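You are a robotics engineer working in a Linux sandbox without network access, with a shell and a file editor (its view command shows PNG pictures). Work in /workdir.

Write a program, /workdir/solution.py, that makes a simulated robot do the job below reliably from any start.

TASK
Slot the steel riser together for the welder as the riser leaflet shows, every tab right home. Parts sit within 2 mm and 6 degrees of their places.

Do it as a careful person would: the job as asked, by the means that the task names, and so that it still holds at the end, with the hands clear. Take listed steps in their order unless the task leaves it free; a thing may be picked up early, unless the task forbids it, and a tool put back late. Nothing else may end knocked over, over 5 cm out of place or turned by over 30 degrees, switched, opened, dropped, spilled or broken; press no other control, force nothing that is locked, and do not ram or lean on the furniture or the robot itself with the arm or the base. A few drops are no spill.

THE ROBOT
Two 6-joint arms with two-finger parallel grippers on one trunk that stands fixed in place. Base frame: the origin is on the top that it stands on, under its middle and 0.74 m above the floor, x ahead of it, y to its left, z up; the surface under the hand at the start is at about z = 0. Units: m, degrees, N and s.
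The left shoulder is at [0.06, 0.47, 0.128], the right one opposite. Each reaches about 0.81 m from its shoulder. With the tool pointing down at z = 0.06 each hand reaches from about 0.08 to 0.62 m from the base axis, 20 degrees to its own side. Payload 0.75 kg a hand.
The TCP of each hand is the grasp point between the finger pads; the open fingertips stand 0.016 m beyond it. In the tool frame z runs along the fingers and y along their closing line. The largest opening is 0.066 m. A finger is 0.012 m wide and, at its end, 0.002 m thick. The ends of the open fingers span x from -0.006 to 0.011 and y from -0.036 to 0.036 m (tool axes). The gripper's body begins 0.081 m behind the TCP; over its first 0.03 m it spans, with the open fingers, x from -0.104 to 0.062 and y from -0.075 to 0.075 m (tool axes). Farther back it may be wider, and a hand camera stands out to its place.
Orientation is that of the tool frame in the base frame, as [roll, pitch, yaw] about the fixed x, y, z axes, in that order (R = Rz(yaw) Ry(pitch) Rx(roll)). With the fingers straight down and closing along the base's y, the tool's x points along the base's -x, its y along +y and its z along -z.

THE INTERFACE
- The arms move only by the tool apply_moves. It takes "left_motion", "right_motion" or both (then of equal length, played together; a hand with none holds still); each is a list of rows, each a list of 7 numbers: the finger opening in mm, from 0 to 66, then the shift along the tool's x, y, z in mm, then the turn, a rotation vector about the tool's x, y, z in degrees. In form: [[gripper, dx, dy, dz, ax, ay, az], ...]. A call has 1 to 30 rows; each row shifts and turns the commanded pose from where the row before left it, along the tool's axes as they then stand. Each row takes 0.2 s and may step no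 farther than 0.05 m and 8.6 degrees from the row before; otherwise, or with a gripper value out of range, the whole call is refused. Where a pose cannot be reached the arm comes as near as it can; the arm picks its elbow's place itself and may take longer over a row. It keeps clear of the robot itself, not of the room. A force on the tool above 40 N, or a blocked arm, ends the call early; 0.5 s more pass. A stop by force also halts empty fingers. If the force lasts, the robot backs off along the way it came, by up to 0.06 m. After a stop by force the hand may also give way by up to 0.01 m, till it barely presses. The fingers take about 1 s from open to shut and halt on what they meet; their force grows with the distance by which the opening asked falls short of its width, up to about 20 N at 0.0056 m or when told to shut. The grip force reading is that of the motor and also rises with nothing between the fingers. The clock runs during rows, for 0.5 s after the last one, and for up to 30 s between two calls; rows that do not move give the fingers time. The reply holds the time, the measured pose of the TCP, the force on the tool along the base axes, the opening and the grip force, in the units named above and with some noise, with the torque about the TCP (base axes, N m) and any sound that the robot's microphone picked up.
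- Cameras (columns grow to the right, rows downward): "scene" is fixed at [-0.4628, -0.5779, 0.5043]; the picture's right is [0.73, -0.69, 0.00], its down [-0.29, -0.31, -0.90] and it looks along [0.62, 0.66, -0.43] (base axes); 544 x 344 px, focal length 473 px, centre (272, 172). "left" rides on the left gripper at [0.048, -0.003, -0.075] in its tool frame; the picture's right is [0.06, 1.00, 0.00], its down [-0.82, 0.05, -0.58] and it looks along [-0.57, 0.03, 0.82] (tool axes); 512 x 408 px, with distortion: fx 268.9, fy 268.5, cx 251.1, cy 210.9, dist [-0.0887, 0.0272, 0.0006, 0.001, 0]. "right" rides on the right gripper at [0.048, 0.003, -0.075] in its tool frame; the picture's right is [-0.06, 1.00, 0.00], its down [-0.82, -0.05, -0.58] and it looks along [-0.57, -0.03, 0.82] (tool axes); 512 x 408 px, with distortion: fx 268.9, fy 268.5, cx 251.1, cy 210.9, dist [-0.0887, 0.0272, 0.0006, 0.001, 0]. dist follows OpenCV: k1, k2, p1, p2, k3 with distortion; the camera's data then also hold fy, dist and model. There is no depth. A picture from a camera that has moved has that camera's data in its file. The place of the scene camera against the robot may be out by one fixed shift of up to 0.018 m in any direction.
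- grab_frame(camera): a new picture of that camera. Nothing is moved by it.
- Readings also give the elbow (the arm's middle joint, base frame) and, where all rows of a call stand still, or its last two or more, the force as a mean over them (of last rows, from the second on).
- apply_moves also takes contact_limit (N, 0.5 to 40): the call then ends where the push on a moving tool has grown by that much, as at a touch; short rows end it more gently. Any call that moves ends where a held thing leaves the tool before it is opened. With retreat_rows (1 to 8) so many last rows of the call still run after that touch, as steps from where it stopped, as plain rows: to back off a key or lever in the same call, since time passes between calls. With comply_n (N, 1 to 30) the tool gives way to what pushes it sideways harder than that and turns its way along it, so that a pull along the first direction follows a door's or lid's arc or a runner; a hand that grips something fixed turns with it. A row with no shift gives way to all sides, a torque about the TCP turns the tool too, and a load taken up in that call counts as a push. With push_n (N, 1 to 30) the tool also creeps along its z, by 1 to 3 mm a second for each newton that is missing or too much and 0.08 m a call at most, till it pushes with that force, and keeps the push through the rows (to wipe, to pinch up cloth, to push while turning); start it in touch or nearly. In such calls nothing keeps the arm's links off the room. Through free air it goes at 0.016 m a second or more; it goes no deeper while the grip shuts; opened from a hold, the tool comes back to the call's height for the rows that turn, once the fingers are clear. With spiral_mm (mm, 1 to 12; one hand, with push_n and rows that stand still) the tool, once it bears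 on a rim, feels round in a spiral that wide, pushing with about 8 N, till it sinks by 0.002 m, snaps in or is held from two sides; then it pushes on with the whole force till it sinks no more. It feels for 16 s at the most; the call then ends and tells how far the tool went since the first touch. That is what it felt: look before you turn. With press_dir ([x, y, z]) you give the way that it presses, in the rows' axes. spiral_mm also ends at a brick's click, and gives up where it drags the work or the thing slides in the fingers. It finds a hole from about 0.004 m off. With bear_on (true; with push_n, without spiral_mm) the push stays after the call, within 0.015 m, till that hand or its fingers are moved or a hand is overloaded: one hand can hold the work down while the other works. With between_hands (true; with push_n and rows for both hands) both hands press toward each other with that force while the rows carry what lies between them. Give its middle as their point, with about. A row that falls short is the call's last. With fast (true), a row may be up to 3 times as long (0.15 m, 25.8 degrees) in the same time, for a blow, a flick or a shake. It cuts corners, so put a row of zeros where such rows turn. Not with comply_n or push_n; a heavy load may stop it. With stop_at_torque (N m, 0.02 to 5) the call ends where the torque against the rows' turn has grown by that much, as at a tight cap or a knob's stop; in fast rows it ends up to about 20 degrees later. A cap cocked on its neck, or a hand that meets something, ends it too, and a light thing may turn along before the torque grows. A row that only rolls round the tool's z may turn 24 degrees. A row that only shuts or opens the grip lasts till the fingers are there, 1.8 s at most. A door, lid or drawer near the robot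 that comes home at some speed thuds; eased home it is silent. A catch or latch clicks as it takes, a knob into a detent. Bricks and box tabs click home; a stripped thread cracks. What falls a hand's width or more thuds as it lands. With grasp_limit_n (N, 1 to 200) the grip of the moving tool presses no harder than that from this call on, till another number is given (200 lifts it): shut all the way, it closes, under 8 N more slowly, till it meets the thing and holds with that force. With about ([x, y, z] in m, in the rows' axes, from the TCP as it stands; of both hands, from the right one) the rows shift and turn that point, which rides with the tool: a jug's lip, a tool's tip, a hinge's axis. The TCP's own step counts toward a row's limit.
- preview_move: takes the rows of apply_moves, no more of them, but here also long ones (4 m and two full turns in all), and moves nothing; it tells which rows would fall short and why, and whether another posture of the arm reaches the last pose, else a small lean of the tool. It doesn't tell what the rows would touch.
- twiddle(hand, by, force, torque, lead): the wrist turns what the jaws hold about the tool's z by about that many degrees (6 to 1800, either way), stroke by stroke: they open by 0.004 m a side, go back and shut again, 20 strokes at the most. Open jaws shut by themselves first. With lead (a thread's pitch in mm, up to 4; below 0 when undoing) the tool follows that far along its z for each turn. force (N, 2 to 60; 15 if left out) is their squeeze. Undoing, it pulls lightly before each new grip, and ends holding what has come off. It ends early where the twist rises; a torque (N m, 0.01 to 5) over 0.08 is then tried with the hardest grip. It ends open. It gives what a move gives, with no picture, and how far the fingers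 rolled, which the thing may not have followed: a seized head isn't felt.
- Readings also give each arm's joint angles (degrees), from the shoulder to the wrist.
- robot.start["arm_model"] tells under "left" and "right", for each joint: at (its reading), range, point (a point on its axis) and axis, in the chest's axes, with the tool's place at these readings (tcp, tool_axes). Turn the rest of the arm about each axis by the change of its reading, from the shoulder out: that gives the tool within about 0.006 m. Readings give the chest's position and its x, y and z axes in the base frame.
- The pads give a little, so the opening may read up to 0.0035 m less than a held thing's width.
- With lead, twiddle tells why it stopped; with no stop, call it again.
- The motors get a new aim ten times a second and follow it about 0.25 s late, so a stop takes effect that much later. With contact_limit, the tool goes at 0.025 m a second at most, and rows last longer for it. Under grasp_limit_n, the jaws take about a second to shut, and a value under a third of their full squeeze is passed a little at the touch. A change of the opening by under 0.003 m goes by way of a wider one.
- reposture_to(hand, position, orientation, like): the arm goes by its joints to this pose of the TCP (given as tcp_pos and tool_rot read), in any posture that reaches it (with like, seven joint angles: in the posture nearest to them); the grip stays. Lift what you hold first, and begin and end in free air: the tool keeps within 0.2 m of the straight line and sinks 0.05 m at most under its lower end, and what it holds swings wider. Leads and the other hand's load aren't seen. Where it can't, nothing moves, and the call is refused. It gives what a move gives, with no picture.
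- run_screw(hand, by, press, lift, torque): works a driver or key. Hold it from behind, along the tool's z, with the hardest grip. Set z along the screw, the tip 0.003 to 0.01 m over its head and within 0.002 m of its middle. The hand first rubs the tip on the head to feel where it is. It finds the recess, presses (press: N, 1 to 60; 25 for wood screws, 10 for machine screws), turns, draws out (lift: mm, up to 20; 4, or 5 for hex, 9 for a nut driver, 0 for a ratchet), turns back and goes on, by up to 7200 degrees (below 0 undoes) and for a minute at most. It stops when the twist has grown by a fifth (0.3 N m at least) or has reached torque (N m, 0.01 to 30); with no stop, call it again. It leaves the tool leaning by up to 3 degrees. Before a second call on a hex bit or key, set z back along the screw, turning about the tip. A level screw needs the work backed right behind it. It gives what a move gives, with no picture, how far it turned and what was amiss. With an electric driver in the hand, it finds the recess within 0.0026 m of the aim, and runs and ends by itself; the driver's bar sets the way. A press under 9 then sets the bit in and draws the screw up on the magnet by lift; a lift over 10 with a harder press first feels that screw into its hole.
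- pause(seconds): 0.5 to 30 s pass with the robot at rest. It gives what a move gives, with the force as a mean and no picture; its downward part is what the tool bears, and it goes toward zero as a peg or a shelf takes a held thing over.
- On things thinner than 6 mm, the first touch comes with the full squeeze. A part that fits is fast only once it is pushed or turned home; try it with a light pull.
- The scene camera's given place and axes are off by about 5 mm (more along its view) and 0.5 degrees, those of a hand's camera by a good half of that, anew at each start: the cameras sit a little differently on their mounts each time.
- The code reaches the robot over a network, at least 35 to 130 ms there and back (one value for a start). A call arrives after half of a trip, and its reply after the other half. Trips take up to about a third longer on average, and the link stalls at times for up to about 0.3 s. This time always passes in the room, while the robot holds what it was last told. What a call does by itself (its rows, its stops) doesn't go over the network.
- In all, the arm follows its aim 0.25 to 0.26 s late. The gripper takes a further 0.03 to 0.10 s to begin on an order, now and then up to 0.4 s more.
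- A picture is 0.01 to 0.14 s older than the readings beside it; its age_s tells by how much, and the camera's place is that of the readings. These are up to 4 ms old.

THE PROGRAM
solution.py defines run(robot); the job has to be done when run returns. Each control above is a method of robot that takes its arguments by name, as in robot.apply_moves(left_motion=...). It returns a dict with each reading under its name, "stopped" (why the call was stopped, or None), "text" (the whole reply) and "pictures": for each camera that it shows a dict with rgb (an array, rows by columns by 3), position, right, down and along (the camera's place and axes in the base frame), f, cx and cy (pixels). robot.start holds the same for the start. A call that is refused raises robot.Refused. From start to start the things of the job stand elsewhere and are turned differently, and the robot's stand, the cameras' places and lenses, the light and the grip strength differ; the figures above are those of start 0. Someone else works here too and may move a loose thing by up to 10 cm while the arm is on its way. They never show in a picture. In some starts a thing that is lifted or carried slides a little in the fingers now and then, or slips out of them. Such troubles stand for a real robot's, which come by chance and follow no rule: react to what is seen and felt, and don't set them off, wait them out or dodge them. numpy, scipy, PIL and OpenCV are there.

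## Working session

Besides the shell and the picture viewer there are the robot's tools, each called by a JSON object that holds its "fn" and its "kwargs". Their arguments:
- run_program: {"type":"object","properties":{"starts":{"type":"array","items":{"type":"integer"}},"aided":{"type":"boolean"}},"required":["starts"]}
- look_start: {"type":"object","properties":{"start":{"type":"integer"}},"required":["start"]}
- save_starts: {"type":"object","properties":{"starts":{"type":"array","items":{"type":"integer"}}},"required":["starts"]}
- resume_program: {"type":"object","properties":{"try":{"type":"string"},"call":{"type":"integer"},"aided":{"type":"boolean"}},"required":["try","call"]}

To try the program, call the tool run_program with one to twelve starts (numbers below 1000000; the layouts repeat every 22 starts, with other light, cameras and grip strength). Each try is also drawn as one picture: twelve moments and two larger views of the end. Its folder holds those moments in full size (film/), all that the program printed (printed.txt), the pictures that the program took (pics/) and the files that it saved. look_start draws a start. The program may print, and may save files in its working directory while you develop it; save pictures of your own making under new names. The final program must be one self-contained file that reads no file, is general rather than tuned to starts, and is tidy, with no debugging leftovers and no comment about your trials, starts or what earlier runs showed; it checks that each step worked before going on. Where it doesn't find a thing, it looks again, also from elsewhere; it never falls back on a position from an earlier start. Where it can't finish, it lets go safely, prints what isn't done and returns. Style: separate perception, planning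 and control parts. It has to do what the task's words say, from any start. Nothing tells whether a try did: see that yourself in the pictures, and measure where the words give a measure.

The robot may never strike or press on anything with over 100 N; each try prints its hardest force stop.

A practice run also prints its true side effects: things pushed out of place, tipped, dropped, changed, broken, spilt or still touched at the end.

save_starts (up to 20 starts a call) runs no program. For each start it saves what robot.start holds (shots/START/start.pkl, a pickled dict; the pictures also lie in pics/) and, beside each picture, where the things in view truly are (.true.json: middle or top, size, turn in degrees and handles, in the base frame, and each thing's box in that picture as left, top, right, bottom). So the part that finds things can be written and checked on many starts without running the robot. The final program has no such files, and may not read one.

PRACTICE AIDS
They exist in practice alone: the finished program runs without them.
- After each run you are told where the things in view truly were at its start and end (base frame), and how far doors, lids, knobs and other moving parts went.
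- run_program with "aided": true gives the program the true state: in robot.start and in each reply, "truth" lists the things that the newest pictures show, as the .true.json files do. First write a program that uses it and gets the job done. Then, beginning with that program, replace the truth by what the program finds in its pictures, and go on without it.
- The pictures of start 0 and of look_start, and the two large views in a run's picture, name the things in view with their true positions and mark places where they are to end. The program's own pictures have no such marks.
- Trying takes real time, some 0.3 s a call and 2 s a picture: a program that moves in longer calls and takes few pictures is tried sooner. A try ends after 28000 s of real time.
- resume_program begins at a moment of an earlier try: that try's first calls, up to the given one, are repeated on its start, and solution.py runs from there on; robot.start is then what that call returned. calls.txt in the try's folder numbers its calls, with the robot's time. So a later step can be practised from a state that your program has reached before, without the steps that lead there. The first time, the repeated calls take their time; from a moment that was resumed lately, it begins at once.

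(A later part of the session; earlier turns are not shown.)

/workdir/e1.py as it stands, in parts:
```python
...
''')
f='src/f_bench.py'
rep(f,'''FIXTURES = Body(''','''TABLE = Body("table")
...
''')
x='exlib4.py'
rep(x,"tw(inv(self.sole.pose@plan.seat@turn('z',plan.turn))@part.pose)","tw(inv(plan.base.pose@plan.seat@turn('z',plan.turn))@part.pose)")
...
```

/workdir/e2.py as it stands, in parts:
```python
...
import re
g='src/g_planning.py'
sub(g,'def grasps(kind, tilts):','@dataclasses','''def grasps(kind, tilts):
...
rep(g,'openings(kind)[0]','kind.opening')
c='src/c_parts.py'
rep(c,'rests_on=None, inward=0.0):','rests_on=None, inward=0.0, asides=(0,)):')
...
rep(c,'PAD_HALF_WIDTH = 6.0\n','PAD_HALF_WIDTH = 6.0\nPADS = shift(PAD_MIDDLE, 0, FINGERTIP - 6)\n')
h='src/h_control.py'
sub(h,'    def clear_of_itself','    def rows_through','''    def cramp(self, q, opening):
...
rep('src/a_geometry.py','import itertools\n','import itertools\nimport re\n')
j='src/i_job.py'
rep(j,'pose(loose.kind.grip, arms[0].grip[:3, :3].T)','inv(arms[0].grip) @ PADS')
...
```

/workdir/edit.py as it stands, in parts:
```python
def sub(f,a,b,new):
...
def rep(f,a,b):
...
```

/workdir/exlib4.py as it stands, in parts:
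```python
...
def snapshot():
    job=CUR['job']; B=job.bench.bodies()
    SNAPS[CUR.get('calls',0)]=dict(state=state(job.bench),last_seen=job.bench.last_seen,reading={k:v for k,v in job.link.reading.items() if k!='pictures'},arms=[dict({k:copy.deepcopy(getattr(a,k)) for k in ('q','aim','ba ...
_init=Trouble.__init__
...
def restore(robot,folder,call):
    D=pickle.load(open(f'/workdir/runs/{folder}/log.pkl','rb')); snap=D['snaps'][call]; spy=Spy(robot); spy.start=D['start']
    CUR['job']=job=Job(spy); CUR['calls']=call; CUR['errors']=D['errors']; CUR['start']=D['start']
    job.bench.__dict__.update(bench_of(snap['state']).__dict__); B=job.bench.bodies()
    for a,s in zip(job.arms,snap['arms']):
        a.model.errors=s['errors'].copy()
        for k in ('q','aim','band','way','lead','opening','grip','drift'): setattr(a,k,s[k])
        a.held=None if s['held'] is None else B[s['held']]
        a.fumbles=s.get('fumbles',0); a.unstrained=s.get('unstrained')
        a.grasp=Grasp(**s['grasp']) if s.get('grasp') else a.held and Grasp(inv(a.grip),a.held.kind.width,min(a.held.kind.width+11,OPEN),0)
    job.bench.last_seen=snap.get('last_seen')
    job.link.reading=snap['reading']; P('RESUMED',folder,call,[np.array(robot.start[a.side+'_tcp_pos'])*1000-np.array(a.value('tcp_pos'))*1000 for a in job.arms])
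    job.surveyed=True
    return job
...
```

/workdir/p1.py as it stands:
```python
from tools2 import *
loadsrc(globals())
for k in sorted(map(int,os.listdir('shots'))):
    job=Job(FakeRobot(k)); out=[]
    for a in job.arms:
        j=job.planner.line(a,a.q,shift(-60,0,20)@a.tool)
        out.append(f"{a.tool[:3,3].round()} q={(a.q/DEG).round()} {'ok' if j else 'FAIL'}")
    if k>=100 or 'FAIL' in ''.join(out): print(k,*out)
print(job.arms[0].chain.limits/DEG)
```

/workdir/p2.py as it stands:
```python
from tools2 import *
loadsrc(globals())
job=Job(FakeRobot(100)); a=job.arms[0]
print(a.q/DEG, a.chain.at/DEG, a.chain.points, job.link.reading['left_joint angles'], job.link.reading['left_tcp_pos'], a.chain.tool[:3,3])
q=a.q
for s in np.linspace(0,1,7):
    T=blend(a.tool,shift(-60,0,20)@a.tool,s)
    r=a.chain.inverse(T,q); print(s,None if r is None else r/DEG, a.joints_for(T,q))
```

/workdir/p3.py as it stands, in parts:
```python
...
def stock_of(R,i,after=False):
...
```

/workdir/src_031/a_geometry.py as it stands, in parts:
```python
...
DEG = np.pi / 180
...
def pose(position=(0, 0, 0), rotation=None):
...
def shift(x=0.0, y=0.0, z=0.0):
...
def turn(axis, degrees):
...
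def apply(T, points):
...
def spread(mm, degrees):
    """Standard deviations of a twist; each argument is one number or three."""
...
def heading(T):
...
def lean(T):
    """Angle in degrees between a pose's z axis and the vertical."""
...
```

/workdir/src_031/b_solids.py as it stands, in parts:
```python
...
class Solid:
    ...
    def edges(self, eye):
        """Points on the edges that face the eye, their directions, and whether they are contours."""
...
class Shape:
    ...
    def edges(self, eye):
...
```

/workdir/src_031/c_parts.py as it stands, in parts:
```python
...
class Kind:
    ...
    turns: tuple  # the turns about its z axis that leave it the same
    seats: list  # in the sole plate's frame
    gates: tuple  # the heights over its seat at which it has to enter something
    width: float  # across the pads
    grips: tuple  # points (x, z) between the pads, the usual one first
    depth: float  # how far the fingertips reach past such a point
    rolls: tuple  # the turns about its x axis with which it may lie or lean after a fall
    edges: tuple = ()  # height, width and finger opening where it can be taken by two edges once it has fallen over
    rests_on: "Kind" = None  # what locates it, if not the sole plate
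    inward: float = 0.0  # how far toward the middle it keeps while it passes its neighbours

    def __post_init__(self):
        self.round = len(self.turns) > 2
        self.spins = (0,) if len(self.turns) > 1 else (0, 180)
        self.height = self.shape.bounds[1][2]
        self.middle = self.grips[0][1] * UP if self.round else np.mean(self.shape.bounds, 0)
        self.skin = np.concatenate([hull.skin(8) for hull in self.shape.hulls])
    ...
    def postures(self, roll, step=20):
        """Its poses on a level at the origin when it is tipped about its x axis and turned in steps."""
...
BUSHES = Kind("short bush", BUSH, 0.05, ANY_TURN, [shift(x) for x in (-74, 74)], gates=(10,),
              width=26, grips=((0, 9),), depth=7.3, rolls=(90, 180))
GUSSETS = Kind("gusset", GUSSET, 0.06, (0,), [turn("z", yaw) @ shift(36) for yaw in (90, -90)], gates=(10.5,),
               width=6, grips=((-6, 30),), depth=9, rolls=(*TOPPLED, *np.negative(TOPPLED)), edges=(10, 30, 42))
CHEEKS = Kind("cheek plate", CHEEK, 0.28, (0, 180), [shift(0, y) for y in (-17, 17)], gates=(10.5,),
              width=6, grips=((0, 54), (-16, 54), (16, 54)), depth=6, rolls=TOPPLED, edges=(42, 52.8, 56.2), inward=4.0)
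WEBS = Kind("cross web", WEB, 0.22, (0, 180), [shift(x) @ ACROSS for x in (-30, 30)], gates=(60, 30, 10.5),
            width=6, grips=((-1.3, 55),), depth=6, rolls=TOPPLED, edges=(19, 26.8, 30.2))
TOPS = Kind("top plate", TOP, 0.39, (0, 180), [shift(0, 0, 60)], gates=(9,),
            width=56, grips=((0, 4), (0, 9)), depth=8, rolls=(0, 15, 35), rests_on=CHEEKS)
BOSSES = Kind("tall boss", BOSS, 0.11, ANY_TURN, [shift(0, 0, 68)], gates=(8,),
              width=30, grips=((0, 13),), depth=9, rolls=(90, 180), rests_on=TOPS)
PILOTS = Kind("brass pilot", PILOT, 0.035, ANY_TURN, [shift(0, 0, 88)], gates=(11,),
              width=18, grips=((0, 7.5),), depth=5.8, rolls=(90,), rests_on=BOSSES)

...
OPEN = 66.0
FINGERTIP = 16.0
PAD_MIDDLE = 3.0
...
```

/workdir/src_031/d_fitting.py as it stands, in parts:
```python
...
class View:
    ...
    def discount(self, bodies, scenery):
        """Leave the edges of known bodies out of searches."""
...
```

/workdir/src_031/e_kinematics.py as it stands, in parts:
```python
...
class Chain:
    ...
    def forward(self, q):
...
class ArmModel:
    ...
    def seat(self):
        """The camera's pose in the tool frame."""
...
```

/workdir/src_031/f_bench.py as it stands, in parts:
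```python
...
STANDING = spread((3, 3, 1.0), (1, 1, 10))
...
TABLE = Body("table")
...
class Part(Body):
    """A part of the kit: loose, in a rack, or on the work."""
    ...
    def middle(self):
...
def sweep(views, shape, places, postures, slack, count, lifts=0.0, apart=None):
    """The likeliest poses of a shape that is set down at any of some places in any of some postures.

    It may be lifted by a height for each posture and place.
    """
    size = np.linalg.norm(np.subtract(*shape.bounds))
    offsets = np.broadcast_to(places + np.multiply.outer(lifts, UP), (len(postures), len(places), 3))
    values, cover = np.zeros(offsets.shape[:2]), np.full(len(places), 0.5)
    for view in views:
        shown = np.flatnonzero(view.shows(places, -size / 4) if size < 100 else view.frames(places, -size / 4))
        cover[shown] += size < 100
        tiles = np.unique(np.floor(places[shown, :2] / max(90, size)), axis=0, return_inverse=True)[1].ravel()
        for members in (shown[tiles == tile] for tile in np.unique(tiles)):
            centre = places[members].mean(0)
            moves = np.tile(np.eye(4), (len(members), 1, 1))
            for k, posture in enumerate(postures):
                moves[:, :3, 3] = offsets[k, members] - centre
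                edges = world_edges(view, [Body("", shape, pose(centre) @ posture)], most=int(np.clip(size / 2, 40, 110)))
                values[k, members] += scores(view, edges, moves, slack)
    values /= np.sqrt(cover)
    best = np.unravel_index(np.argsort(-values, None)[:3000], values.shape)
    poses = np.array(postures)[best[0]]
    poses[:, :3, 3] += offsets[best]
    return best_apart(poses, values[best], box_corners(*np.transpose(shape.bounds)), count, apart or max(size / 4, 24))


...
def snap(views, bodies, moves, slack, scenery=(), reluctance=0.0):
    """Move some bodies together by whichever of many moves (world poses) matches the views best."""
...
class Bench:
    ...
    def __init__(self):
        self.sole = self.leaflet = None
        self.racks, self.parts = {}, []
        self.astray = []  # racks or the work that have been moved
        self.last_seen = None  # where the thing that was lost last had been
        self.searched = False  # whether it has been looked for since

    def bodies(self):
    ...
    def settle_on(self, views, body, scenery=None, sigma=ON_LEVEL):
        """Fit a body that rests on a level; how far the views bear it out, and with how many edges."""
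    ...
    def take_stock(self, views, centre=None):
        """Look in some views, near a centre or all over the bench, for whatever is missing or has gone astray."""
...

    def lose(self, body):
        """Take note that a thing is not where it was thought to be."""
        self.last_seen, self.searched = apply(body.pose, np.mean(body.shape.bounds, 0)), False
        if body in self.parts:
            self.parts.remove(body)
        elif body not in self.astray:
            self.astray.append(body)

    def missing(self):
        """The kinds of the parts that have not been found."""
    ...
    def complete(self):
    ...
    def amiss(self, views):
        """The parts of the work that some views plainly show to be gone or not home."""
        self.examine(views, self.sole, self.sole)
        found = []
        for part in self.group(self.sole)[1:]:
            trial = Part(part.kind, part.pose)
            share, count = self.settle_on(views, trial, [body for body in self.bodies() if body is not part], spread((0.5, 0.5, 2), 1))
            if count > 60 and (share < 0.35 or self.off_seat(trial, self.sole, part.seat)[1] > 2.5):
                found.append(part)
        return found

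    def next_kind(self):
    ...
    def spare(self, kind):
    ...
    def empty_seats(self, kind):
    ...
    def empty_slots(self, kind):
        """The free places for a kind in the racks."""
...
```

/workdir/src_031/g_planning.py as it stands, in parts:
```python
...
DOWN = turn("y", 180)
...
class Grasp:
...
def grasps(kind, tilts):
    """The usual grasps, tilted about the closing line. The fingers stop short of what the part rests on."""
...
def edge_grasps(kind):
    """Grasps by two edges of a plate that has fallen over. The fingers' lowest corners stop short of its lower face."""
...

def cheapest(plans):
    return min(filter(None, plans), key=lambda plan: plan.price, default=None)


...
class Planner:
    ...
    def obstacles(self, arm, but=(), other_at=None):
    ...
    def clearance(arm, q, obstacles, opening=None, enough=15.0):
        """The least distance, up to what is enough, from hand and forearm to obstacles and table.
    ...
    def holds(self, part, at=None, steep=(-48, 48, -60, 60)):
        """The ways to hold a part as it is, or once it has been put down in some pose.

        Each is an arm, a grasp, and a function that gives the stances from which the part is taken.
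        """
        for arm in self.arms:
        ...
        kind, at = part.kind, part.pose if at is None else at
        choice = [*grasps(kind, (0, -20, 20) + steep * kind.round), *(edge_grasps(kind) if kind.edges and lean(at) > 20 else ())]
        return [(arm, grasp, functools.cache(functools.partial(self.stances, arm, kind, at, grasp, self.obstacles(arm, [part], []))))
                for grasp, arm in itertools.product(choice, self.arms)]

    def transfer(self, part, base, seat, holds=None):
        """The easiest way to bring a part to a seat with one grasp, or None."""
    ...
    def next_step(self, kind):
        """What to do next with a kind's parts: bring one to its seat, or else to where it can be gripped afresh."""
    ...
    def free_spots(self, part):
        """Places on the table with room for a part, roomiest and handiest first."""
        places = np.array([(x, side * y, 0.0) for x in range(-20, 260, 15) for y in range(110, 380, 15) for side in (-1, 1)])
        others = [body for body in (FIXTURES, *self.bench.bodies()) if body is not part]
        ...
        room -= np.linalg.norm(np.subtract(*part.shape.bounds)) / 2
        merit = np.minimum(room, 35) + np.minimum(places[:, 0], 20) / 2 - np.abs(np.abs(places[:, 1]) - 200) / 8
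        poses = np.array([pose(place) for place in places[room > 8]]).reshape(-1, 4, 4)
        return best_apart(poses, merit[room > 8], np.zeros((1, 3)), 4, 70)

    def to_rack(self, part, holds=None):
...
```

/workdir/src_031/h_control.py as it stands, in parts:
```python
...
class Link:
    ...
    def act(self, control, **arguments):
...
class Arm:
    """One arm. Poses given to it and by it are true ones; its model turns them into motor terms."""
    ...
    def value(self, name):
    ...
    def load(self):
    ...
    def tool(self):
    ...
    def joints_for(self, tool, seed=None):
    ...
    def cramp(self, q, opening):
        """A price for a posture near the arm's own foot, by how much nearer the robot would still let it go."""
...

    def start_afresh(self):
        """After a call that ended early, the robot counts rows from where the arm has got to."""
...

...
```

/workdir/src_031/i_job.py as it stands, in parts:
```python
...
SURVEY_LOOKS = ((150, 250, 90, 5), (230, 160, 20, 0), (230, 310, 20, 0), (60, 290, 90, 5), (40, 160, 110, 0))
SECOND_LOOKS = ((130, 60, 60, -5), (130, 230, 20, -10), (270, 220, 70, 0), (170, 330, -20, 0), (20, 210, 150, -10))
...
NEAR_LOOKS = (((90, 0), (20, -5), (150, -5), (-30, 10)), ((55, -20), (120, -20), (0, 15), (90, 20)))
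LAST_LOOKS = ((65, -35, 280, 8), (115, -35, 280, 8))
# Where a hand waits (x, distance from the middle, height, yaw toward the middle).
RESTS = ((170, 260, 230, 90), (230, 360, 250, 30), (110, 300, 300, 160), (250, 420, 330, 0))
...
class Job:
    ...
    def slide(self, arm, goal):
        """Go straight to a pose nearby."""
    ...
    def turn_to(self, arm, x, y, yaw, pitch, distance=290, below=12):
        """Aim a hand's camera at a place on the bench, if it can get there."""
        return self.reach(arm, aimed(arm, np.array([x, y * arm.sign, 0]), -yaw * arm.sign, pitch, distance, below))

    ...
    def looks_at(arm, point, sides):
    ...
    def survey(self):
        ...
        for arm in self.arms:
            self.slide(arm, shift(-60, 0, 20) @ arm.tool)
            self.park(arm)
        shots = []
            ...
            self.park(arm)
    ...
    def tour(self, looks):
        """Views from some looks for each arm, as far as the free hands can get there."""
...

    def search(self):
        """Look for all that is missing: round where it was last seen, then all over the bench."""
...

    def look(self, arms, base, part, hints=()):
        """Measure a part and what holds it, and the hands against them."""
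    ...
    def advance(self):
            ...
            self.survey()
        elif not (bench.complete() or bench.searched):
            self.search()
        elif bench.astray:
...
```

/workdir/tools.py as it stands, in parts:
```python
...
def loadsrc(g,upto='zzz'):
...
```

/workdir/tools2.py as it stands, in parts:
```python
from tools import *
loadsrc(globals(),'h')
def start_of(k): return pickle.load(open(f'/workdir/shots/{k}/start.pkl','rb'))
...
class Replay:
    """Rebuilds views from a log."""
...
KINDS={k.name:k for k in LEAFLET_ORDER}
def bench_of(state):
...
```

```bash
cd /workdir && cat edit.py dry.py && python - <<'E'
from edit import *
rep('src/h_control.py','''    def start_afresh(self):''','''    def unfold(self, tool):
        """Go by the joints to the usual posture for a pose nearby; the elbow may begin straight or past it."""
        q, like = self.joints_for(tool), np.array(self.value("joint angles"))
        if q is not None:
            goal, like[self.chain.moving] = self.chain.forward(q), q / DEG
            self.link.act("reposture_to", hand=self.side, position=(goal[:3, 3] / 1000).tolist(), like=like.tolist(),
                          orientation=Rotation.from_matrix(goal[:3, :3]).as_euler("xyz", degrees=True).tolist())
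            self.start_afresh()

    def start_afresh(self):''')
rep('src/i_job.py','''            self.slide(arm, shift(-60, 0, 20) @ arm.tool)
''','''            arm.unfold(shift(-60, 20 * arm.sign, 20) @ arm.tool)
''')
rep('src/i_job.py','''        """Aim a hand's camera at a place on the bench, if it can get there."""
''','''        """Aim a hand's camera at a place on the bench, with the fingers out of its way, if it can get there."""
        arm.opening = OPEN
''')
rep('src/f_bench.py','''        for view in views:
            view.discount(''','''        self.parts = [part for part in self.parts if part.base is not None or not self.is_gone(part, views)]
        for view in views:
            view.discount(''')
rep('src/f_bench.py','''    def lose(self, body):''','''    def check(self, part, views, sigma):
        """A part fitted afresh where it is thought to be, how far some views bear that out, and with how many edges."""
        trial = Part(part.kind, part.pose)
        return trial, *self.settle_on(views, trial, [body for body in self.bodies() if body is not part], sigma)

    def is_gone(self, part, views):
        _, share, count = self.check(part, views, STANDING)
        return count > 100 and share < 0.42

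    def lose(self, body):''')
rep('src/f_bench.py','''            trial = Part(part.kind, part.pose)
            share, count = self.settle_on(views, trial, [body for body in self.bodies() if body is not part], spread((0.5, 0.5, 2), 1))
''','''            trial, share, count = self.check(part, views, spread((0.5, 0.5, 2), 1))
''')
rep('src/c_parts.py','''    rests_on: "Kind" = None''','''    pinches: tuple = ()  # x, z, slope of the closing line (degrees) and width where it can be pinched only to be moved
    rests_on: "Kind" = None''')
rep('src/c_parts.py','''depth=7.3, rolls=(90, 180))''','''depth=7.3, rolls=(90, 180), pinches=((0, 1, 90, 22),))''')
rep('src/c_parts.py','''edges=(10, 30, 42))''','''edges=(10, 30, 42),
               pinches=((-6, 17.75, 90, 56.5), (0, -8, 0, 18)))''')
rep('src/c_parts.py','''edges=(42, 52.8, 56.2), inward=4.0)''','''edges=(42, 52.8, 56.2),
              pinches=((0, 51, 90, 18),), inward=4.0)''')
rep('src/c_parts.py','''edges=(19, 26.8, 30.2))''','''edges=(19, 26.8, 30.2), pinches=((0, 30, 90, 60),))''')
rep('src/c_parts.py','''depth=9, rolls=(90, 180), rests_on=TOPS)''','''depth=9, rolls=(90, 180), pinches=((0, 6, 90, 28),), rests_on=TOPS)''')
rep('src/c_parts.py','''depth=5.8, rolls=(90,), rests_on=BOSSES)''','''depth=5.8, rolls=(90,), pinches=((0, 8.5, 90, 39),), rests_on=BOSSES)''')
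rep('src/g_planning.py','''def cheapest(plans):''','''def pinches(kind):
    """Grasps square on to the side of a fallen part, by its two ends or by two more of its edges."""
    for (x, z, slope, width), side, spin in itertools.product(kind.pinches, (90, -90), (90, -90)):
        frame = shift(x, 0, z) @ turn("y", slope) @ turn("x", side) @ turn("z", spin)
        yield Grasp(frame @ DOWN @ shift(-PAD_MIDDLE, 0, (5.5 if kind.round else 2.3) - FINGERTIP), width, min(width + 10, OPEN), 16.0)


def cheapest(plans):''')
rep('src/g_planning.py','''        choice = [*grasps(kind, (0, -20, 20) + steep * kind.round), *(edge_grasps(kind) if kind.edges and lean(at) > 20 else ())]
''','''        choice = list(grasps(kind, (0, -20, 20) + steep * kind.round))
        if lean(at) > 20:
            choice += [*(edge_grasps(kind) if kind.edges else ()), *pinches(kind)]
''')
E
cat > p6.py <<'E'
from p3 import *
import time
loadsrc(globals())
class Fake:
    Refused=Exception
    def __init__(s,start): s.start=start
def job_of(R,snap=None,state=None):
    job=Job(Fake(R.start)); S=R.D['snaps'][snap or max(R.D['snaps'])]
    job.bench.__dict__.update(bench_of(state or S['state']).__dict__)
    for a,s in zip(job.arms,S['arms']):
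        a.model.errors=s['errors'].copy(); a.q=a.aim=s['q']; a.cramp=lambda *a:0
    return job
def tell(p): return p and f"{p.arm.side} {p.part.name} -> {p.base.name} {p.seat[:3,3].round()} lean {lean(p.seat):.0f} width {p.grasp.width} tool lean {lean(p.part.pose@turn('z',p.spin)@p.grasp.tool@DOWN):.0f} price {p.price:.0f}"
if __name__=='__main__':
  for run,i in (('031_start18',1),('031_start13',4)):
    R=Replay('runs/'+run); job=job_of(R,state=R.D['stocks'][i]['after']); t=time.time()
    print(run,tell(job.planner.next_step(job.bench.next_kind())),round(time.time()-t))
  R=Replay('runs/031_start0')
  for i in (6,7,8,11,12):
    b,views,c=stock_of(R,i); b.take_stock(views,c)
    print(i,[(p.name,p.middle.round(),round(lean(p.pose))) for p in b.parts if p.seat is None])
    if b.spare(BOSSES):
        job=job_of(R); job.bench.__dict__.update(b.__dict__); job.bench.parts=[Part(KINDS[p.name],p.pose,p.base) if 0 else p for p in b.parts]
E
python p6.py
```

```text
def sub(f,a,b,new):
    s=open(f).read(); i=s.index(a); j=s.index(b,i) if b else len(s); open(f,'w').write(s[:i]+new+s[j:])
def rep(f,a,b):
    s=open(f).read(); assert s.count(a)==1,(a,s.count(a)); open(f,'w').write(s.replace(a,b))
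"""Planning only: true layouts, perfect arms, no pictures."""
from tools2 import *
loadsrc(globals())
import time,json,traceback
NAMES={'short bush':BUSHES,'tall boss':BOSSES,'brass pilot':PILOTS}
def layout(k):
    T=[]
    for kk in (k,k+22):
        if os.path.exists(f'shots/{kk}'): T+=truth_of(kk)
    if os.path.exists(f'runs/012_start{k}'):
        rp=Replay(f'runs/012_start{k}'); T+=[t for l in rp.pics for t in (l['truth'] or [])]
    out=[]
    for t in T:
        if not any(o['name']==t['name'] and np.linalg.norm(np.subtract(o['centre'],t['centre']))<0.02 for o in out): out.append(t)
    return out
def send(self,aims,gently=False):
    self.rows=getattr(self,'rows',0)+len(self.rows_through(aims))+2.5
    self.aim=aims[-1]; self.q=self.aim.copy()
    if self.held is not None: self.held.pose=self.tool@self.grip
    return True
Arm.send=send; Arm.DEAD_BAND=np.zeros(6)+1e-6; Arm.GAIN=1
Arm.width=property(lambda s:getattr(s,"_w",26))
def cl(self,q,op):
    T=self.chain.forward(q); foot=self.chain.points[0]*(1,1,0)+(0,5*self.sign,40)
    m=min(np.linalg.norm(apply(T,np.array(c[:3])*(1,s,1))-foot)-c[3] for s in (1,-1) for c in ((2,op/2,-5,133),(-5,8+op/2,-70,151),(-92,15,-153,135),(0,20,-152,144)))
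    return (np.inf,45,22,9,3,0)[int(np.clip(m//3+1,0,5))]
Arm.cramp=cl
_take=Arm.take
def take(self,part,grasp): self._w=grasp.width; _take(self,part,grasp)
Arm.take=take
_sink=Arm.sink
Arm.sink=lambda self,tool,step=3.0,patience=9.0:_sink(self,(shift(0,0,1.5)@tool if step==2.6 else tool) if patience>8 else shift(0,0,8)@tool,step,patience)
_shunt=Planner.shunt
def shunt(self,part):
    global s
    t=time.time(); p=_shunt(self,part); s+=f' SHUNT {p and (p.arm.side,p.seat[:3,3].round(),p.seat[:3,2].round(1),round(p.price))} {time.time()-t:.0f}s'; return p
Planner.shunt=shunt
Job.look=lambda *a,**k:None
def build(k):
    job=Job(FakeRobot(k)); b=job.bench; L=layout(k)
    at=lambda t,z:pose((t['centre'][0]*1000,t['centre'][1]*1000,z))@turn('z',t['yaw'])
    for t in L:
        if t['name']=='slotted sole plate': b.sole=Body('sole plate',SOLE,at(t,12))
        if t['name']=='riser leaflet': b.leaflet=Body('leaflet',LEAFLET,at(t,0)@shift(0,-94,0))
        if t['name'] in RACKS:
            r=b.racks[t['name']]=Body(t['name'],RACKS[t['name']][0],at(t,0)); b.parts+=[Part(kd,r.pose@p,r) for kd,p in RACKS[t['name']][1]]
        if t['name'] in NAMES:
            kd=NAMES[t['name']]; b.parts.append(Part(kd,at(t,max(t['foot_top_z'][0]*1000,0)*(t['tilt']<45))@kd.postures(90 if t['tilt']>45 else 0)[0]))
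    if b.sole is None: b.sole=Body('sole plate',SOLE,shift(130,50,12)@turn('z',-90))
    if b.leaflet is None: b.leaflet=Body('leaflet',LEAFLET,shift(290,60,0)@turn('z',-90))
    for a in job.arms: a.q=a.aim=a.joints_for(hand_pose((170,a.sign*260,230),-90*a.sign))
    return job
FakeRobot.Refused=KeyError
if __name__=='__main__':
  for k in map(int,sys.argv[1:]):
    job=build(k); t=time.time(); s=f'{k}:'
    nt=Planner.next_step; po=Planner.posts
    def spy(self,kind):
        global s
        p=nt(self,kind)
        if p:
            p.arm._w=kind.width; T=self.bench.place_of(kind,p.base,p.seat)@turn('z',p.turn)@p.grasp.tool@DOWN
            s+=f" {kind.name.split()[-1][:4]}{p.arm.side[0].upper()}{heading(T):.0f}/{lean(T):.0f}${p.price:.0f}"
        return p
    def spy2(self,plan,m):
        global s
        r=po(self,plan,m); s+=f"[{len(r)}]" if r else '[none]'; return r
    Planner.next_step=spy; Planner.posts=spy2
    job.surveyed=True; job.bench.searched=True
    try:
        for _ in range(14):
            if job.bench.next_kind(): job.advance()
    except (Trouble,Impasse) as e: s+=f' !{e}! '
    s+=' last '+str([[int(job.turn_to(a,*job.looks_at(a,job.bench.sole.pose[:3,3],[side])[0])) for a in job.arms] for side in LAST_LOOKS])
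    Arm.picture=lambda self:1
    s+=' second '+str(len(job.tour([SECOND_LOOKS]*2)))
    Planner.next_step=nt; Planner.posts=po
    print(s,f'cpu {time.time()-t:.0f} sim {sum(a.rows for a in job.arms)*0.2:.0f}',flush=True)
031_start18 None 0
031_start13 None 0
6 [('tall boss', array([278., -87.,  14.]), 90)]
7 []
8 [('tall boss', array([277., -86.,  15.]), 90), ('brass pilot', array([ 262., -410.,    9.]), 90)]
11 [('tall boss', array([278., -87.,  14.]), 90)]
12 [('tall boss', array([277., -87.,  15.]), 90)]
```

```bash
cd /workdir && sed -i "s/^loadsrc(globals(),'h')/loadsrc(globals())/" tools2.py && sed -i '/^loadsrc(globals())/d' p6.py p1.py p2.py dry.py && python - <<'E'
from edit import *
rep('src/f_bench.py','''        self.last_seen = None  # where the thing that was lost last had been
        self.searched = False  # whether it has been looked for since
''','''        self.leads = []  # where things were last seen that have not yet been looked for there
        self.searches = 0  # how many there have been since a thing was last lost
''')
rep('src/f_bench.py','''        self.last_seen, self.searched = apply(body.pose, np.mean(body.shape.bounds, 0)), False
''','''        self.leads.append(apply(body.pose, np.mean(body.shape.bounds, 0)))
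        self.searches = 0
''')
rep('src/f_bench.py','''        self.parts = [part for part in self.parts if part.base is not None or not self.is_gone(part, views)]
''','''        for part in [part for part in self.parts if part.base is None and self.is_gone(part, views)]:
            self.lose(part)
''')
sub('src/i_job.py','    def search(self):','    def look(self, arms','''    def round_at(self, centre, sides):
        return centre, [self.looks_at(arm, centre, sides) * int(arm.sign * centre[1] > -100) for arm in self.arms]

    def rounds(self):
        """The rounds of a search: where things were last seen, then all over the bench, the second time patch by patch."""
        wide = [(None, [looks] * 2) for looks in (SECOND_LOOKS, SURVEY_LOOKS)]
        for centre, looks in [self.round_at(patch, NEAR_LOOKS[0]) for patch in PATCHES] if self.bench.searches else wide:
            while self.bench.leads:
                lead = self.bench.leads.pop()
                yield from (self.round_at(lead, sides) for sides in NEAR_LOOKS)
            yield centre, looks

    def search(self):
        """Look for all that is missing."""
        for centre, looks in self.rounds():
            views = [] if self.bench.complete() else self.tour(looks)
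            if views:
                self.bench.take_stock(views, centre)
        self.bench.searches += 1

''')
rep('src/i_job.py','''        elif not (bench.complete() or bench.searched):
''','''        elif not bench.complete() and bench.searches < (1 if bench.spare(kind) else 2):
''')
rep('src/i_job.py','''# Where a hand waits''','''# The middles of the patches in which the bench is searched closely.
PATCHES = np.array([(x, side * y, 0.0) for y in (70, 210, 340) for x in (250, 130, 10) for side in (1, -1)])
# Where a hand waits''')
rep('exlib4.py',"last_seen=job.bench.last_seen,","leads=list(job.bench.leads),searches=job.bench.searches,")
rep('exlib4.py',"job.bench.last_seen=snap.get('last_seen')","job.bench.leads=snap.get('leads',[x for x in [snap.get('last_seen')] if x is not None]); job.bench.searches=snap.get('searches',0)")
rep('dry.py',"job.bench.searched=True","job.bench.searches=2")
E
python p6.py 2>&1 | head -2
```

```text
031_start18 None 1
031_start13 right tall boss -> sole plate [ 0.  0. 68.] lean 0 width 30 tool lean 42 price 20 0
```

```bash
cd /workdir && cat > p7.py <<'E'
from p6 import *
def cl(self,q,op):
    T=self.chain.forward(q); foot=self.chain.points[0]*(1,1,0)+(0,5*self.sign,40)
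    m=min(np.linalg.norm(apply(T,np.array(c[:3])*(1,s,1))-foot)-c[3] for s in (1,-1) for c in ((2,op/2,-5,133),(-5,8+op/2,-70,151),(-92,15,-153,135),(0,20,-152,144)))
    return (np.inf,45,22,9,3,0)[int(np.clip(m//3+1,0,5))]
Arm.cramp=cl
def job2(R,state):
    job=job_of(R,state=state)
    for a in job.arms: del a.cramp
    return job
if __name__=='__main__':
  for run,i in (('031_start18',1),('031_start13',4)):
    R=Replay('runs/'+run); job=job2(R,R.D['stocks'][i]['after']); t=time.time(); part=job.bench.spare(job.bench.next_kind())[0]
    print(run,tell(job.planner.next_step(job.bench.next_kind())),round(time.time()-t), part.pose, job.bench.racks['bush rack'].pose)
    for arm,g,picks in job.planner.holds(part,steep=(-48, 48, -90, 90, -135, 135)):
        tool=part.pose@g.tool
        if arm.side=='right' and tool[2,2]<-0.45:
            q=arm.joints_for(tool); obs=job.planner.obstacles(arm,[part],[])
            print('  ',g.width,round(lean(tool@DOWN)),[(round(p),y,arm.cramp(q,g.opening)) for p,y,q in picks()], q is not None and [(o.name,round(job.planner.clearance(arm,q,[o],g.opening,10),1)) for o in obs if job.planner.clearance(arm,q,[o],g.opening,10)<4])
E
python p7.py | sed 's/np.float64//g'
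```

```text
031_start18 None 0 [[  -0.02   -0.04    1.    106.91]
 [  -0.96    0.29   -0.01 -136.57]
 [  -0.29   -0.96   -0.05   13.69]
 [   0.      0.      0.      1.  ]] [[   0.      1.      0.    131.31]
 [  -1.      0.     -0.   -175.24]
 [  -0.     -0.      1.      0.4 ]
 [   0.      0.      0.      1.  ]]
   30 17 [] [('bush rack', (-2.3))]
   30 45 [] [('bush rack', (-2.4)), ('top plate', (1.9))]
   30 55 [] [('bush rack', (-1.9)), ('top plate', (-3.9))]
   30 17 [] [('bush rack', (-2.0))]
   30 45 [] [('bush rack', (-2.2)), ('top plate', (-2.5)), ('brass pilot', (-3.3))]
   30 55 [] [('robot', (-45.3)), ('sole plate', (-45.3)), ('leaflet', (-45.3)), ('plate rack', (-45.3)), ('bush rack', (-45.3)), ('cheek plate', (-45.3)), ('cheek plate', (-45.3)), ('cross web', (-45.3)), ('cross web', (-45.3)), ('gusset', (-45.3)), ('top plate', (-45.3)), ('short bush', (-45.3)), ('short bush', (-45.3)), ('brass pilot', (-45.3)), ('tall boss', (-45.3))]
   56.5 17 [] [('bush rack', (-0.2)), ('top plate', (1.6))]
   56.5 17 [] [('bush rack', (-0.2)), ('top plate', (1.4))]
   18 17 [] [('bush rack', (0.2))]
   18 17 [] [('bush rack', (-0.4))]
031_start13 right tall boss -> sole plate [ 0.  0. 68.] lean 0 width 30 tool lean 42 price 42 1 [[   0.14    0.     -0.99   35.72]
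 [  -0.99   -0.     -0.14 -312.15]
 [  -0.      1.      0.     15.66]
 [   0.      0.      0.      1.  ]] [[   0.01    1.      0.    127.71]
 [  -1.      0.01    0.   -175.84]
 [   0.     -0.      1.      0.7 ]
 [   0.      0.      0.      1.  ]]
   28 0 [(0, 0, 0), (0, 15, 0), (0, 30, 0), (8, 45, 0), (2, 345, 3)] []
   28 0 [] False
```

```bash
cd /workdir && python - <<'E'
from edit import *
rep('src/g_planning.py','''    for (x, z, slope, width), side, spin in itertools.product(kind.pinches, (90, -90), (90, -90)):
''','''    for (x, z, slope, width), side, spin, short in itertools.product(kind.pinches, (90, -90), (90, -90), (0, 1.5)):
''')
rep('src/g_planning.py','''        yield Grasp(frame @ DOWN @ shift(-PAD_MIDDLE, 0, (5.5 if kind.round else 2.3) - FINGERTIP), width, min(width + 10, OPEN), 16.0)
''','''        depth = (6.5 if kind.round else 2.3) - short
        yield Grasp(frame @ DOWN @ shift(-PAD_MIDDLE, 0, depth - FINGERTIP), width, min(width + 10, OPEN), 16 + 5 * short)
''')
E
python p7.py | sed 's/np.float64//g' | cut -c1-200 | grep -v '^ \['; python - <<'E'
import pickle
for k in (0,3,13,18):
    print(k,sorted(pickle.load(open(f'/workdir/runs/031_start{k}/log.pkl','rb'))['snaps'])[-9:])
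E
grep -n -B1 -A3 'held thing' runs/031_start18/ex.txt | cut -c1-200 | head; cat > t4.py <<'E'

RESUME=('031_start18',245)
E
```

```text
031_start18 None 1 [[  -0.02   -0.04    1.    106.91]
   30 17 [] [('bush rack', (-2.3))]
   30 45 [] [('bush rack', (-2.4)), ('top plate', (1.9))]
   30 55 [] [('bush rack', (-1.9)), ('top plate', (-3.9))]
   30 17 [] [('bush rack', (-2.0))]
   30 45 [] [('bush rack', (-2.2)), ('top plate', (-2.5)), ('brass pilot', (-3.3))]
   30 55 [] [('robot', (-45.3)), ('sole plate', (-45.3)), ('leaflet', (-45.3)), ('plate rack', (-45.3)), ('bush rack', (-45.3)), ('cheek plate', (-45.3)), ('cheek plate', (-45.3)), ('cross web', (-45.
   56.5 17 [] [('bush rack', (-0.2)), ('top plate', (1.6))]
   56.5 17 [] [('bush rack', (-0.1)), ('top plate', (2.0))]
   56.5 17 [] [('bush rack', (-0.2)), ('top plate', (1.4))]
   56.5 17 [] [('bush rack', (-0.2)), ('top plate', (1.4))]
   18 17 [] [('bush rack', (0.2))]
   18 17 [(10, 0, 0)] [('bush rack', (1.1))]
   18 17 [] [('bush rack', (-0.4))]
   18 17 [] [('bush rack', (0.1))]
031_start13 right tall boss -> sole plate [ 0.  0. 68.] lean 0 width 30 tool lean 42 price 42 1 [[   0.14    0.     -0.99   35.72]
   28 0 [(0, 0, 0), (0, 15, 0), (0, 30, 0), (9, 45, 0), (1, 345, 3)] []
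   28 0 [(0, 0, 0), (0, 15, 0), (0, 30, 0), (8, 45, 0), (2, 345, 3)] []
   28 0 [] False
   28 0 [] False
0 [668, 673, 714, 731, 733, 734, 790, 792, 797]
3 [302, 318, 358, 375, 378, 383, 392, 394, 395]
13 [513, 581, 599, 661, 679, 722, 741, 744, 749]
18 [75, 115, 133, 169, 187, 224, 243, 244, 249]
63-PLACE [264s #243]
64:STOP [264s #244] apply_moves stopped in row 7 (right hand): the held thing left the tool; the commanded pose is now the measured one ["right joints allow a turn about the tool's z of: [260.0, -80.0
65:TROUBLE [267s #244] the right arm was stopped: stopped in row 7 (right hand): the held thing left the tool; the commanded pose is now the measured one
66-    creep 1.4,-0.6,1.6/0.5 -0.6,-1.5,-0.5/0.6 -0.6,-0.2,-0.3/0.6
67-TRUTH [('tabbed gusset', [123.0, -136.0, 13.0], 92, -91.0)]
68-STOCK 1 [289s #258] 4 views [ 131.7 -103.7  130.8] found [('gusset', [107.0, -137.0, 14.0], 93, False)] missing [] cpu 12
```

```bash
cd /workdir && cat > p8.py <<'E'
from p7 import *
R=Replay('runs/031_start18'); job=job2(R,R.D['stocks'][1]['after']); pl=job.planner; part=job.bench.spare(GUSSETS)[0]; kind=part.kind
print(job.bench.spare(GUSSETS), [p.pose[:3,3] for p in job.bench.spare(GUSSETS)], job.bench.empty_seats(kind)[0][:3,3])
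holds=pl.holds(part,steep=(-48, 48, -90, 90, -135, 135))
for spot in pl.free_spots(part):
    print(spot[:3,3])
    for roll in (90,-90):
      for at in kind.postures(roll,40):
        at=spot@at; first=pl.transfer(part,TABLE,at,holds); then=pl.holds(part,at)
        if first: print('  ',roll,round(heading(at)),tell(first),'|',tell(pl.transfer(part,job.bench.sole,job.bench.empty_seats(kind)[0],then)),'|',tell(pl.to_rack(part,then)), sum(bool(p()) for _,_,p in then))
    break
for a,g,p in then:
    if p():
        T=job.bench.sole.pose@job.bench.empty_seats(kind)[0]@g.tool; q=a.joints_for(T); obs=pl.obstacles(a,[part],[])
        print(a.side,g.width,round(lean(T@DOWN)),q is not None and [(o.name,round(pl.clearance(a,q,[o],g.opening,10),1)) for o in obs if pl.clearance(a,q,[o],g.opening,10)<4])
E
python p8.py | sed 's/np.float64//g' | cut -c1-220
```

```text
[<tools2.Part object at 0x7f0b87550f50>] [array([ 106.91, -136.57,   13.69])] [ 0. 36.  0.]
[250. 185.   0.]
left 30 90 False
left 30 50 [('robot', (1.5)), ('sole plate', (1.2)), ('leaflet', (1.5)), ('plate rack', (-2.3)), ('bush rack', (1.5)), ('cheek plate', (1.5)), ('cheek plate', (1.5)), ('cross web', (1.5)), ('cross web', (-2.6)), ('gusset
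left 30 40 [('sole plate', (2.6)), ('cross web', (-1.5))]
left 30 90 [('robot', (-116.5)), ('sole plate', (-116.5)), ('leaflet', (-116.5)), ('plate rack', (-116.5)), ('bush rack', (-116.5)), ('cheek plate', (-116.5)), ('cheek plate', (-116.5)), ('cross web', (-116.5)), ('cross 
left 30 50 [('sole plate', (0.8))]
left 56.5 90 [('robot', (-135.4)), ('sole plate', (-135.4)), ('leaflet', (-135.4)), ('plate rack', (-135.4)), ('bush rack', (-135.4)), ('cheek plate', (-135.4)), ('cheek plate', (-135.4)), ('cross web', (-135.4)), ('cros
left 56.5 90 [('robot', (-135.4)), ('sole plate', (-135.4)), ('leaflet', (-135.4)), ('plate rack', (-135.4)), ('bush rack', (-135.4)), ('cheek plate', (-135.4)), ('cheek plate', (-135.4)), ('cross web', (-135.4)), ('cros
left 56.5 90 [('robot', (-135.4)), ('sole plate', (-135.4)), ('leaflet', (-135.4)), ('plate rack', (-135.4)), ('bush rack', (-135.4)), ('cheek plate', (-135.4)), ('cheek plate', (-135.4)), ('cross web', (-135.4)), ('cros
left 56.5 90 [('robot', (-135.4)), ('sole plate', (-135.4)), ('leaflet', (-135.4)), ('plate rack', (-135.4)), ('bush rack', (-135.4)), ('cheek plate', (-135.4)), ('cheek plate', (-135.4)), ('cross web', (-135.4)), ('cros
left 18 90 [('robot', (-170.5)), ('sole plate', (-170.5)), ('leaflet', (-170.5)), ('plate rack', (-170.5)), ('bush rack', (-170.5)), ('cheek plate', (-170.5)), ('cheek plate', (-170.5)), ('cross web', (-170.5)), ('cross 
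left 18 90 [('robot', (-170.5)), ('sole plate', (-170.5)), ('leaflet', (-170.5)), ('plate rack', (-170.5)), ('bush rack', (-170.5)), ('cheek plate', (-170.5)), ('cheek plate', (-170.5)), ('cross web', (-170.5)), ('cross 
left 18 90 False
left 18 90 False
```

```bash
cd /workdir && cat > p8.py <<'E'
from p7 import *
R=Replay('runs/031_start18'); job=job2(R,R.D['stocks'][1]['after']); pl=job.planner; part=job.bench.spare(GUSSETS)[0]; kind=part.kind
holds=pl.holds(part,steep=(-48, 48, -90, 90, -135, 135))
for spot in pl.free_spots(part):
    print(spot[:3,3])
    for roll in (90,-90):
      for at in kind.postures(roll,40):
        at=spot@at; first=pl.transfer(part,TABLE,at,holds); then=pl.holds(part,at)
        if first: print('  ',roll,round(heading(at)),round(first.price),'|',tell(pl.transfer(part,job.bench.sole,job.bench.empty_seats(kind)[0],then)),'|',tell(pl.to_rack(part,then)), [(a.side[0],g.width,round(lean(at@g.tool@DOWN))) for a,g,p in then if p() and g.width==30])
for a in job.arms:
  for g in edge_grasps(kind):
    for nm,T in [('seat',job.bench.sole.pose@job.bench.empty_seats(kind)[0]@g.tool)]+[('slot',r.pose@s@g.tool) for r,s in job.bench.empty_slots(kind)]:
        q=a.joints_for(T); obs=pl.obstacles(a,[part],[])
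        if lean(T@DOWN)<63: print(a.side,nm,round(lean(T@DOWN)),q is not None and [(o.name,round(pl.clearance(a,q,[o],g.opening,10),1)) for o in obs if pl.clearance(a,q,[o],g.opening,10)<1.4][:4])
E
python p8.py | sed 's/np.float64//g' | cut -c1-220
```

```text
[250. 185.   0.]
[ 10. 155.   0.]
[ 10. 305.   0.]
[ -5. 230.   0.]
left seat 50 False
left slot 50 [('sole plate', (-4.7)), ('gusset', (-2.5))]
left slot 50 [('sole plate', (-4.7)), ('gusset', (0.6)), ('top plate', (1.4)), ('short bush', (-6.0))]
left seat 50 [('sole plate', (1.2)), ('plate rack', (-2.3)), ('cross web', (-2.6))]
left slot 50 False
left slot 50 False
left seat 40 []
left slot 40 [('gusset', (-1.5))]
left slot 40 []
left seat 40 [('cross web', (-1.5))]
left slot 40 False
left slot 40 False
left seat 50 [('sole plate', (0.8))]
left slot 50 False
left slot 50 False
left seat 50 False
left slot 50 []
left slot 50 []
left seat 40 []
left slot 40 False
left slot 40 False
left seat 40 [('robot', (-1.6))]
left slot 40 []
left slot 40 []
right seat 50 [('robot', (-2.0)), ('sole plate', (1.2)), ('bush rack', (-5.7))]
right slot 50 [('sole plate', (-4.7)), ('gusset', (-2.5))]
right slot 50 [('sole plate', (-4.7)), ('gusset', (0.6)), ('top plate', (1.4)), ('short bush', (-6.0))]
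right seat 50 False
right slot 50 [('bush rack', (0.7))]
right slot 50 []
right seat 40 []
right slot 40 [('gusset', (-1.5))]
right slot 40 []
right seat 40 False
right slot 40 []
right slot 40 []
right seat 50 False
right slot 50 []
right slot 50 []
right seat 50 [('robot', (-1.1)), ('sole plate', (0.8))]
right slot 50 []
right slot 50 []
right seat 40 False
right slot 40 []
right slot 40 []
right seat 40 [('robot', (-1.6))]
right slot 40 []
right slot 40 []
```

```bash
cd /workdir && python - <<'E'
from edit import *
rep('src/g_planning.py','''        merit = np.minimum(room, 35) + np.minimum(places[:, 0], 20) / 2 - np.abs(np.abs(places[:, 1]) - 200) / 8
''','''        merit = np.minimum(room, 35) + np.minimum(places[:, 0], 20) / 2 - np.abs(places[:, 1] - np.copysign(200, part.middle[1])) / 8
''')
rep('src/g_planning.py',"np.zeros((1, 3)), 4, 70)","np.zeros((1, 3)), 6, 60)")
rep('src/g_planning.py',"for x in range(-20, 260, 15)","for x in range(-20, 290, 15)")
E
python p7.py | sed 's/np.float64//g' | cut -c1-200 | grep -v '^ '; python p8.py | head -12 | cut -c1-200
cat > t4.py <<'E'

RESUME=('031_start18',249)
E
cat src/*.py exlib4.py t4.py > solution.py
```

```text
031_start18 right gusset -> table [ 265. -326.    3.] lean 90 width 18 tool lean 17 price 69 2 [[  -0.02   -0.04    1.    106.91]
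031_start13 right tall boss -> sole plate [ 0.  0. 68.] lean 0 width 30 tool lean 42 price 42 1 [[   0.14    0.     -0.99   35.72]
[ 280. -335.    0.]
   -90 0 40 | None | None [('r', 30, 0), ('r', 30, 0)]
   -90 40 41 | None | right gusset -> bush rack [-16.   2.  16.] lean 0 width 30 tool lean 55 price 31 [('r', 30, 0), ('r', 30, 40), ('r', 30, 50), ('r', 30, 0), ('r', 30, 40)]
   -90 80 42 | None | right gusset -> bush rack [-16.   2.  16.] lean 0 width 30 tool lean 45 price 31 [('r', 30, 0), ('r', 30, 40), ('r', 30, 0), ('r', 30, 40)]
   -90 160 40 | None | right gusset -> bush rack [-16.   2.  16.] lean 0 width 30 tool lean 45 price 32 [('r', 30, 40), ('r', 30, 50), ('r', 30, 0), ('r', 30, 40)]
   -90 -160 39 | None | right gusset -> bush rack [-16.   2.  16.] lean 0 width 30 tool lean 45 price 31 [('r', 30, 0), ('r', 30, 40), ('r', 30, 50), ('r', 30, 0), ('r', 30, 40)]
   -90 -120 38 | None | right gusset -> bush rack [-16.   2.  16.] lean 0 width 30 tool lean 45 price 31 [('r', 30, 0), ('r', 30, 40), ('r', 30, 50), ('r', 30, 0), ('r', 30, 40)]
   -90 -80 38 | None | right gusset -> bush rack [-16.   2.  16.] lean 0 width 30 tool lean 45 price 37 [('r', 30, 0), ('r', 30, 40), ('r', 30, 50), ('r', 30, 0), ('r', 30, 40)]
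   -90 -40 38 | None | None [('r', 30, 0), ('r', 30, 0)]
[ 115. -320.    0.]
   -90 80 63 | None | None [('r', 30, 0), ('r', 30, 40), ('r', 30, 50), ('r', 30, 0), ('r', 30, 40)]
   -90 120 42 | None | None [('r', 30, 0), ('r', 30, 0)]
```

{"fn": "resume_program", "kwargs": {"try": "031_start18", "call": 249, "aided": true}}

```text
start 18: the program ran to its end; ended at 367 s after 43 calls; force stops 0; side effects: none; picture: runs/034_start18/film.png
truly, at the start (base frame, m): cheek plate middle [0.155, 0.346, 0.045], turned -15.0 degrees; cross web middle [0.132, 0.257, 0.04], turned -15.0 degrees; tabbed gusset middle [0.132, -0.113, 0.034], turned 0.0 degrees; short bush middle [0.246, 0.069, 0.011], turned -89.0 degrees; cheek plate middle [0.143, 0.302, 0.045], turned -15.0 degrees; cross web middle [0.12, 0.213, 0.04], turned -15.0 degrees; tabbed gusset middle [0.132, -0.159, 0.034], turned 0.0 degrees; short bush middle [0.06, -0.341, 0.011], turned -126.0 degrees; slotted top plate middle [0.196, -0.159, 0.021], turned -90.0 degrees; tall boss middle [0.176, -0.351, 0.014], turned -56.0 degrees; brass pilot middle [0.254, -0.14, 0.02], turned -153.0 degrees; riser leaflet middle [0.405, -0.031, 0.133], turned -97.0 degrees; plate rack middle [0.137, 0.279, 0.008], turned -105.0 degrees; slotted sole plate middle [0.13, 0.05, 0.006], turned -90.0 degrees; bush rack middle [0.13, -0.175, 0.009], turned -90.0 degrees; black rest button middle [0.274, -0.438, 0.023], turned -90.0 degrees
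truly, at the end (base frame, m): cheek plate middle [0.155, 0.346, 0.045], turned -15.0 degrees; cross web middle [0.132, 0.257, 0.04], turned -15.0 degrees; tabbed gusset middle [0.048, -0.076, 0.006], turned 56.0 degrees; short bush middle [0.13, 0.124, 0.013], turned -94.0 degrees; cheek plate middle [0.143, 0.302, 0.045], turned -15.0 degrees; cross web middle [0.12, 0.213, 0.04], turned -15.0 degrees; tabbed gusset middle [0.166, 0.05, 0.03], turned 0.0 degrees; short bush middle [0.13, -0.024, 0.013], turned 156.0 degrees; slotted top plate middle [0.212, -0.143, 0.004], turned -90.0 degrees; tall boss middle [0.176, -0.351, 0.014], turned -56.0 degrees; brass pilot middle [0.254, -0.14, 0.02], turned -153.0 degrees; plate rack middle [0.137, 0.279, 0.008], turned -105.0 degrees; bush rack middle [0.064, -0.183, 0.009], turned -76.0 degrees; slotted sole plate middle [0.13, 0.05, 0.006], turned -90.0 degrees; riser leaflet middle [0.405, -0.031, 0.133], turned -97.0 degrees
Giving up: no gusset can be brought to its seat.
Not fitted: gusset, cheek plate, cheek plate, cross web, cross web, top plate, tall boss, brass pilot.
```

```bash
cd /workdir && cut -c1-260 runs/034_start18/ex.txt
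```

```text
RESUMED 031_start18 249 [array([ 0.2, -0.2,  0. ]), array([-0.1, -0.2, -0.1])]
STOCK 0 [289s #258] 4 views [ 131.7 -103.7  130.8] found [('gusset', [107.0, -137.0, 13.0], 91, False)] missing [] cpu 20
PICK [311s #263] gusset right [ 106.8 -136.6   12.9] seat table [ 264.6 -326.1    3. ] lean 10 width 18 price 70
  look 0 [315s #265] 0.58 0.58 h1 cam 0.4 moved (-0.2 -0.1 0.3 | 0.4 -0.6 0.3) cpu 0.1
    creep 0.4,-1.5,-1.4/0.1 0.5,0.0,1.0/0.1 0.1,0.3,1.8/0.5 0.3,-0.8,2.1/0.5 -0.4,-0.1,2.2/0.5
  look 1 [319s #271] 0.54 0.54 h1 cam 0.7 moved (-0.2 0.3 0.6 | 0.2 -0.2 0.5) cpu 0.1
    creep 0.1,-0.5,0.3/0.3 -0.3,0.2,0.5/0.3 -0.4,-0.1,1.1/0.2
  take [323s #275] width 17.5 (-0.5 0.0 1.1 | 0.0 0.1 0.0)
    creep 0.0,-2.3,-3.3/0.7 0.9,-1.6,-1.2/0.4 1.2,-1.1,-1.7/0.7
SETDOWN [326s #279] [ 264.6 -326.1    3. ] 90.0
STOP [326s #280] apply_moves stopped in row 6 (right hand): the held thing left the tool; the commanded pose is now the measured one ["right joints allow a turn about the tool's z of: [90.0, -250.0]", 'stopped in row 6 (right hand): the held thing left the too
TROUBLE [328s #280] the right arm was stopped: stopped in row 6 (right hand): the held thing left the tool; the commanded pose is now the measured one
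STOCK 1 [346s #290] 4 views [ 124.1 -135.8  146. ] found [('gusset', [35.0, -67.0, 5.0], 83, False)] missing [] cpu 16
END [367s #292] real 393
```

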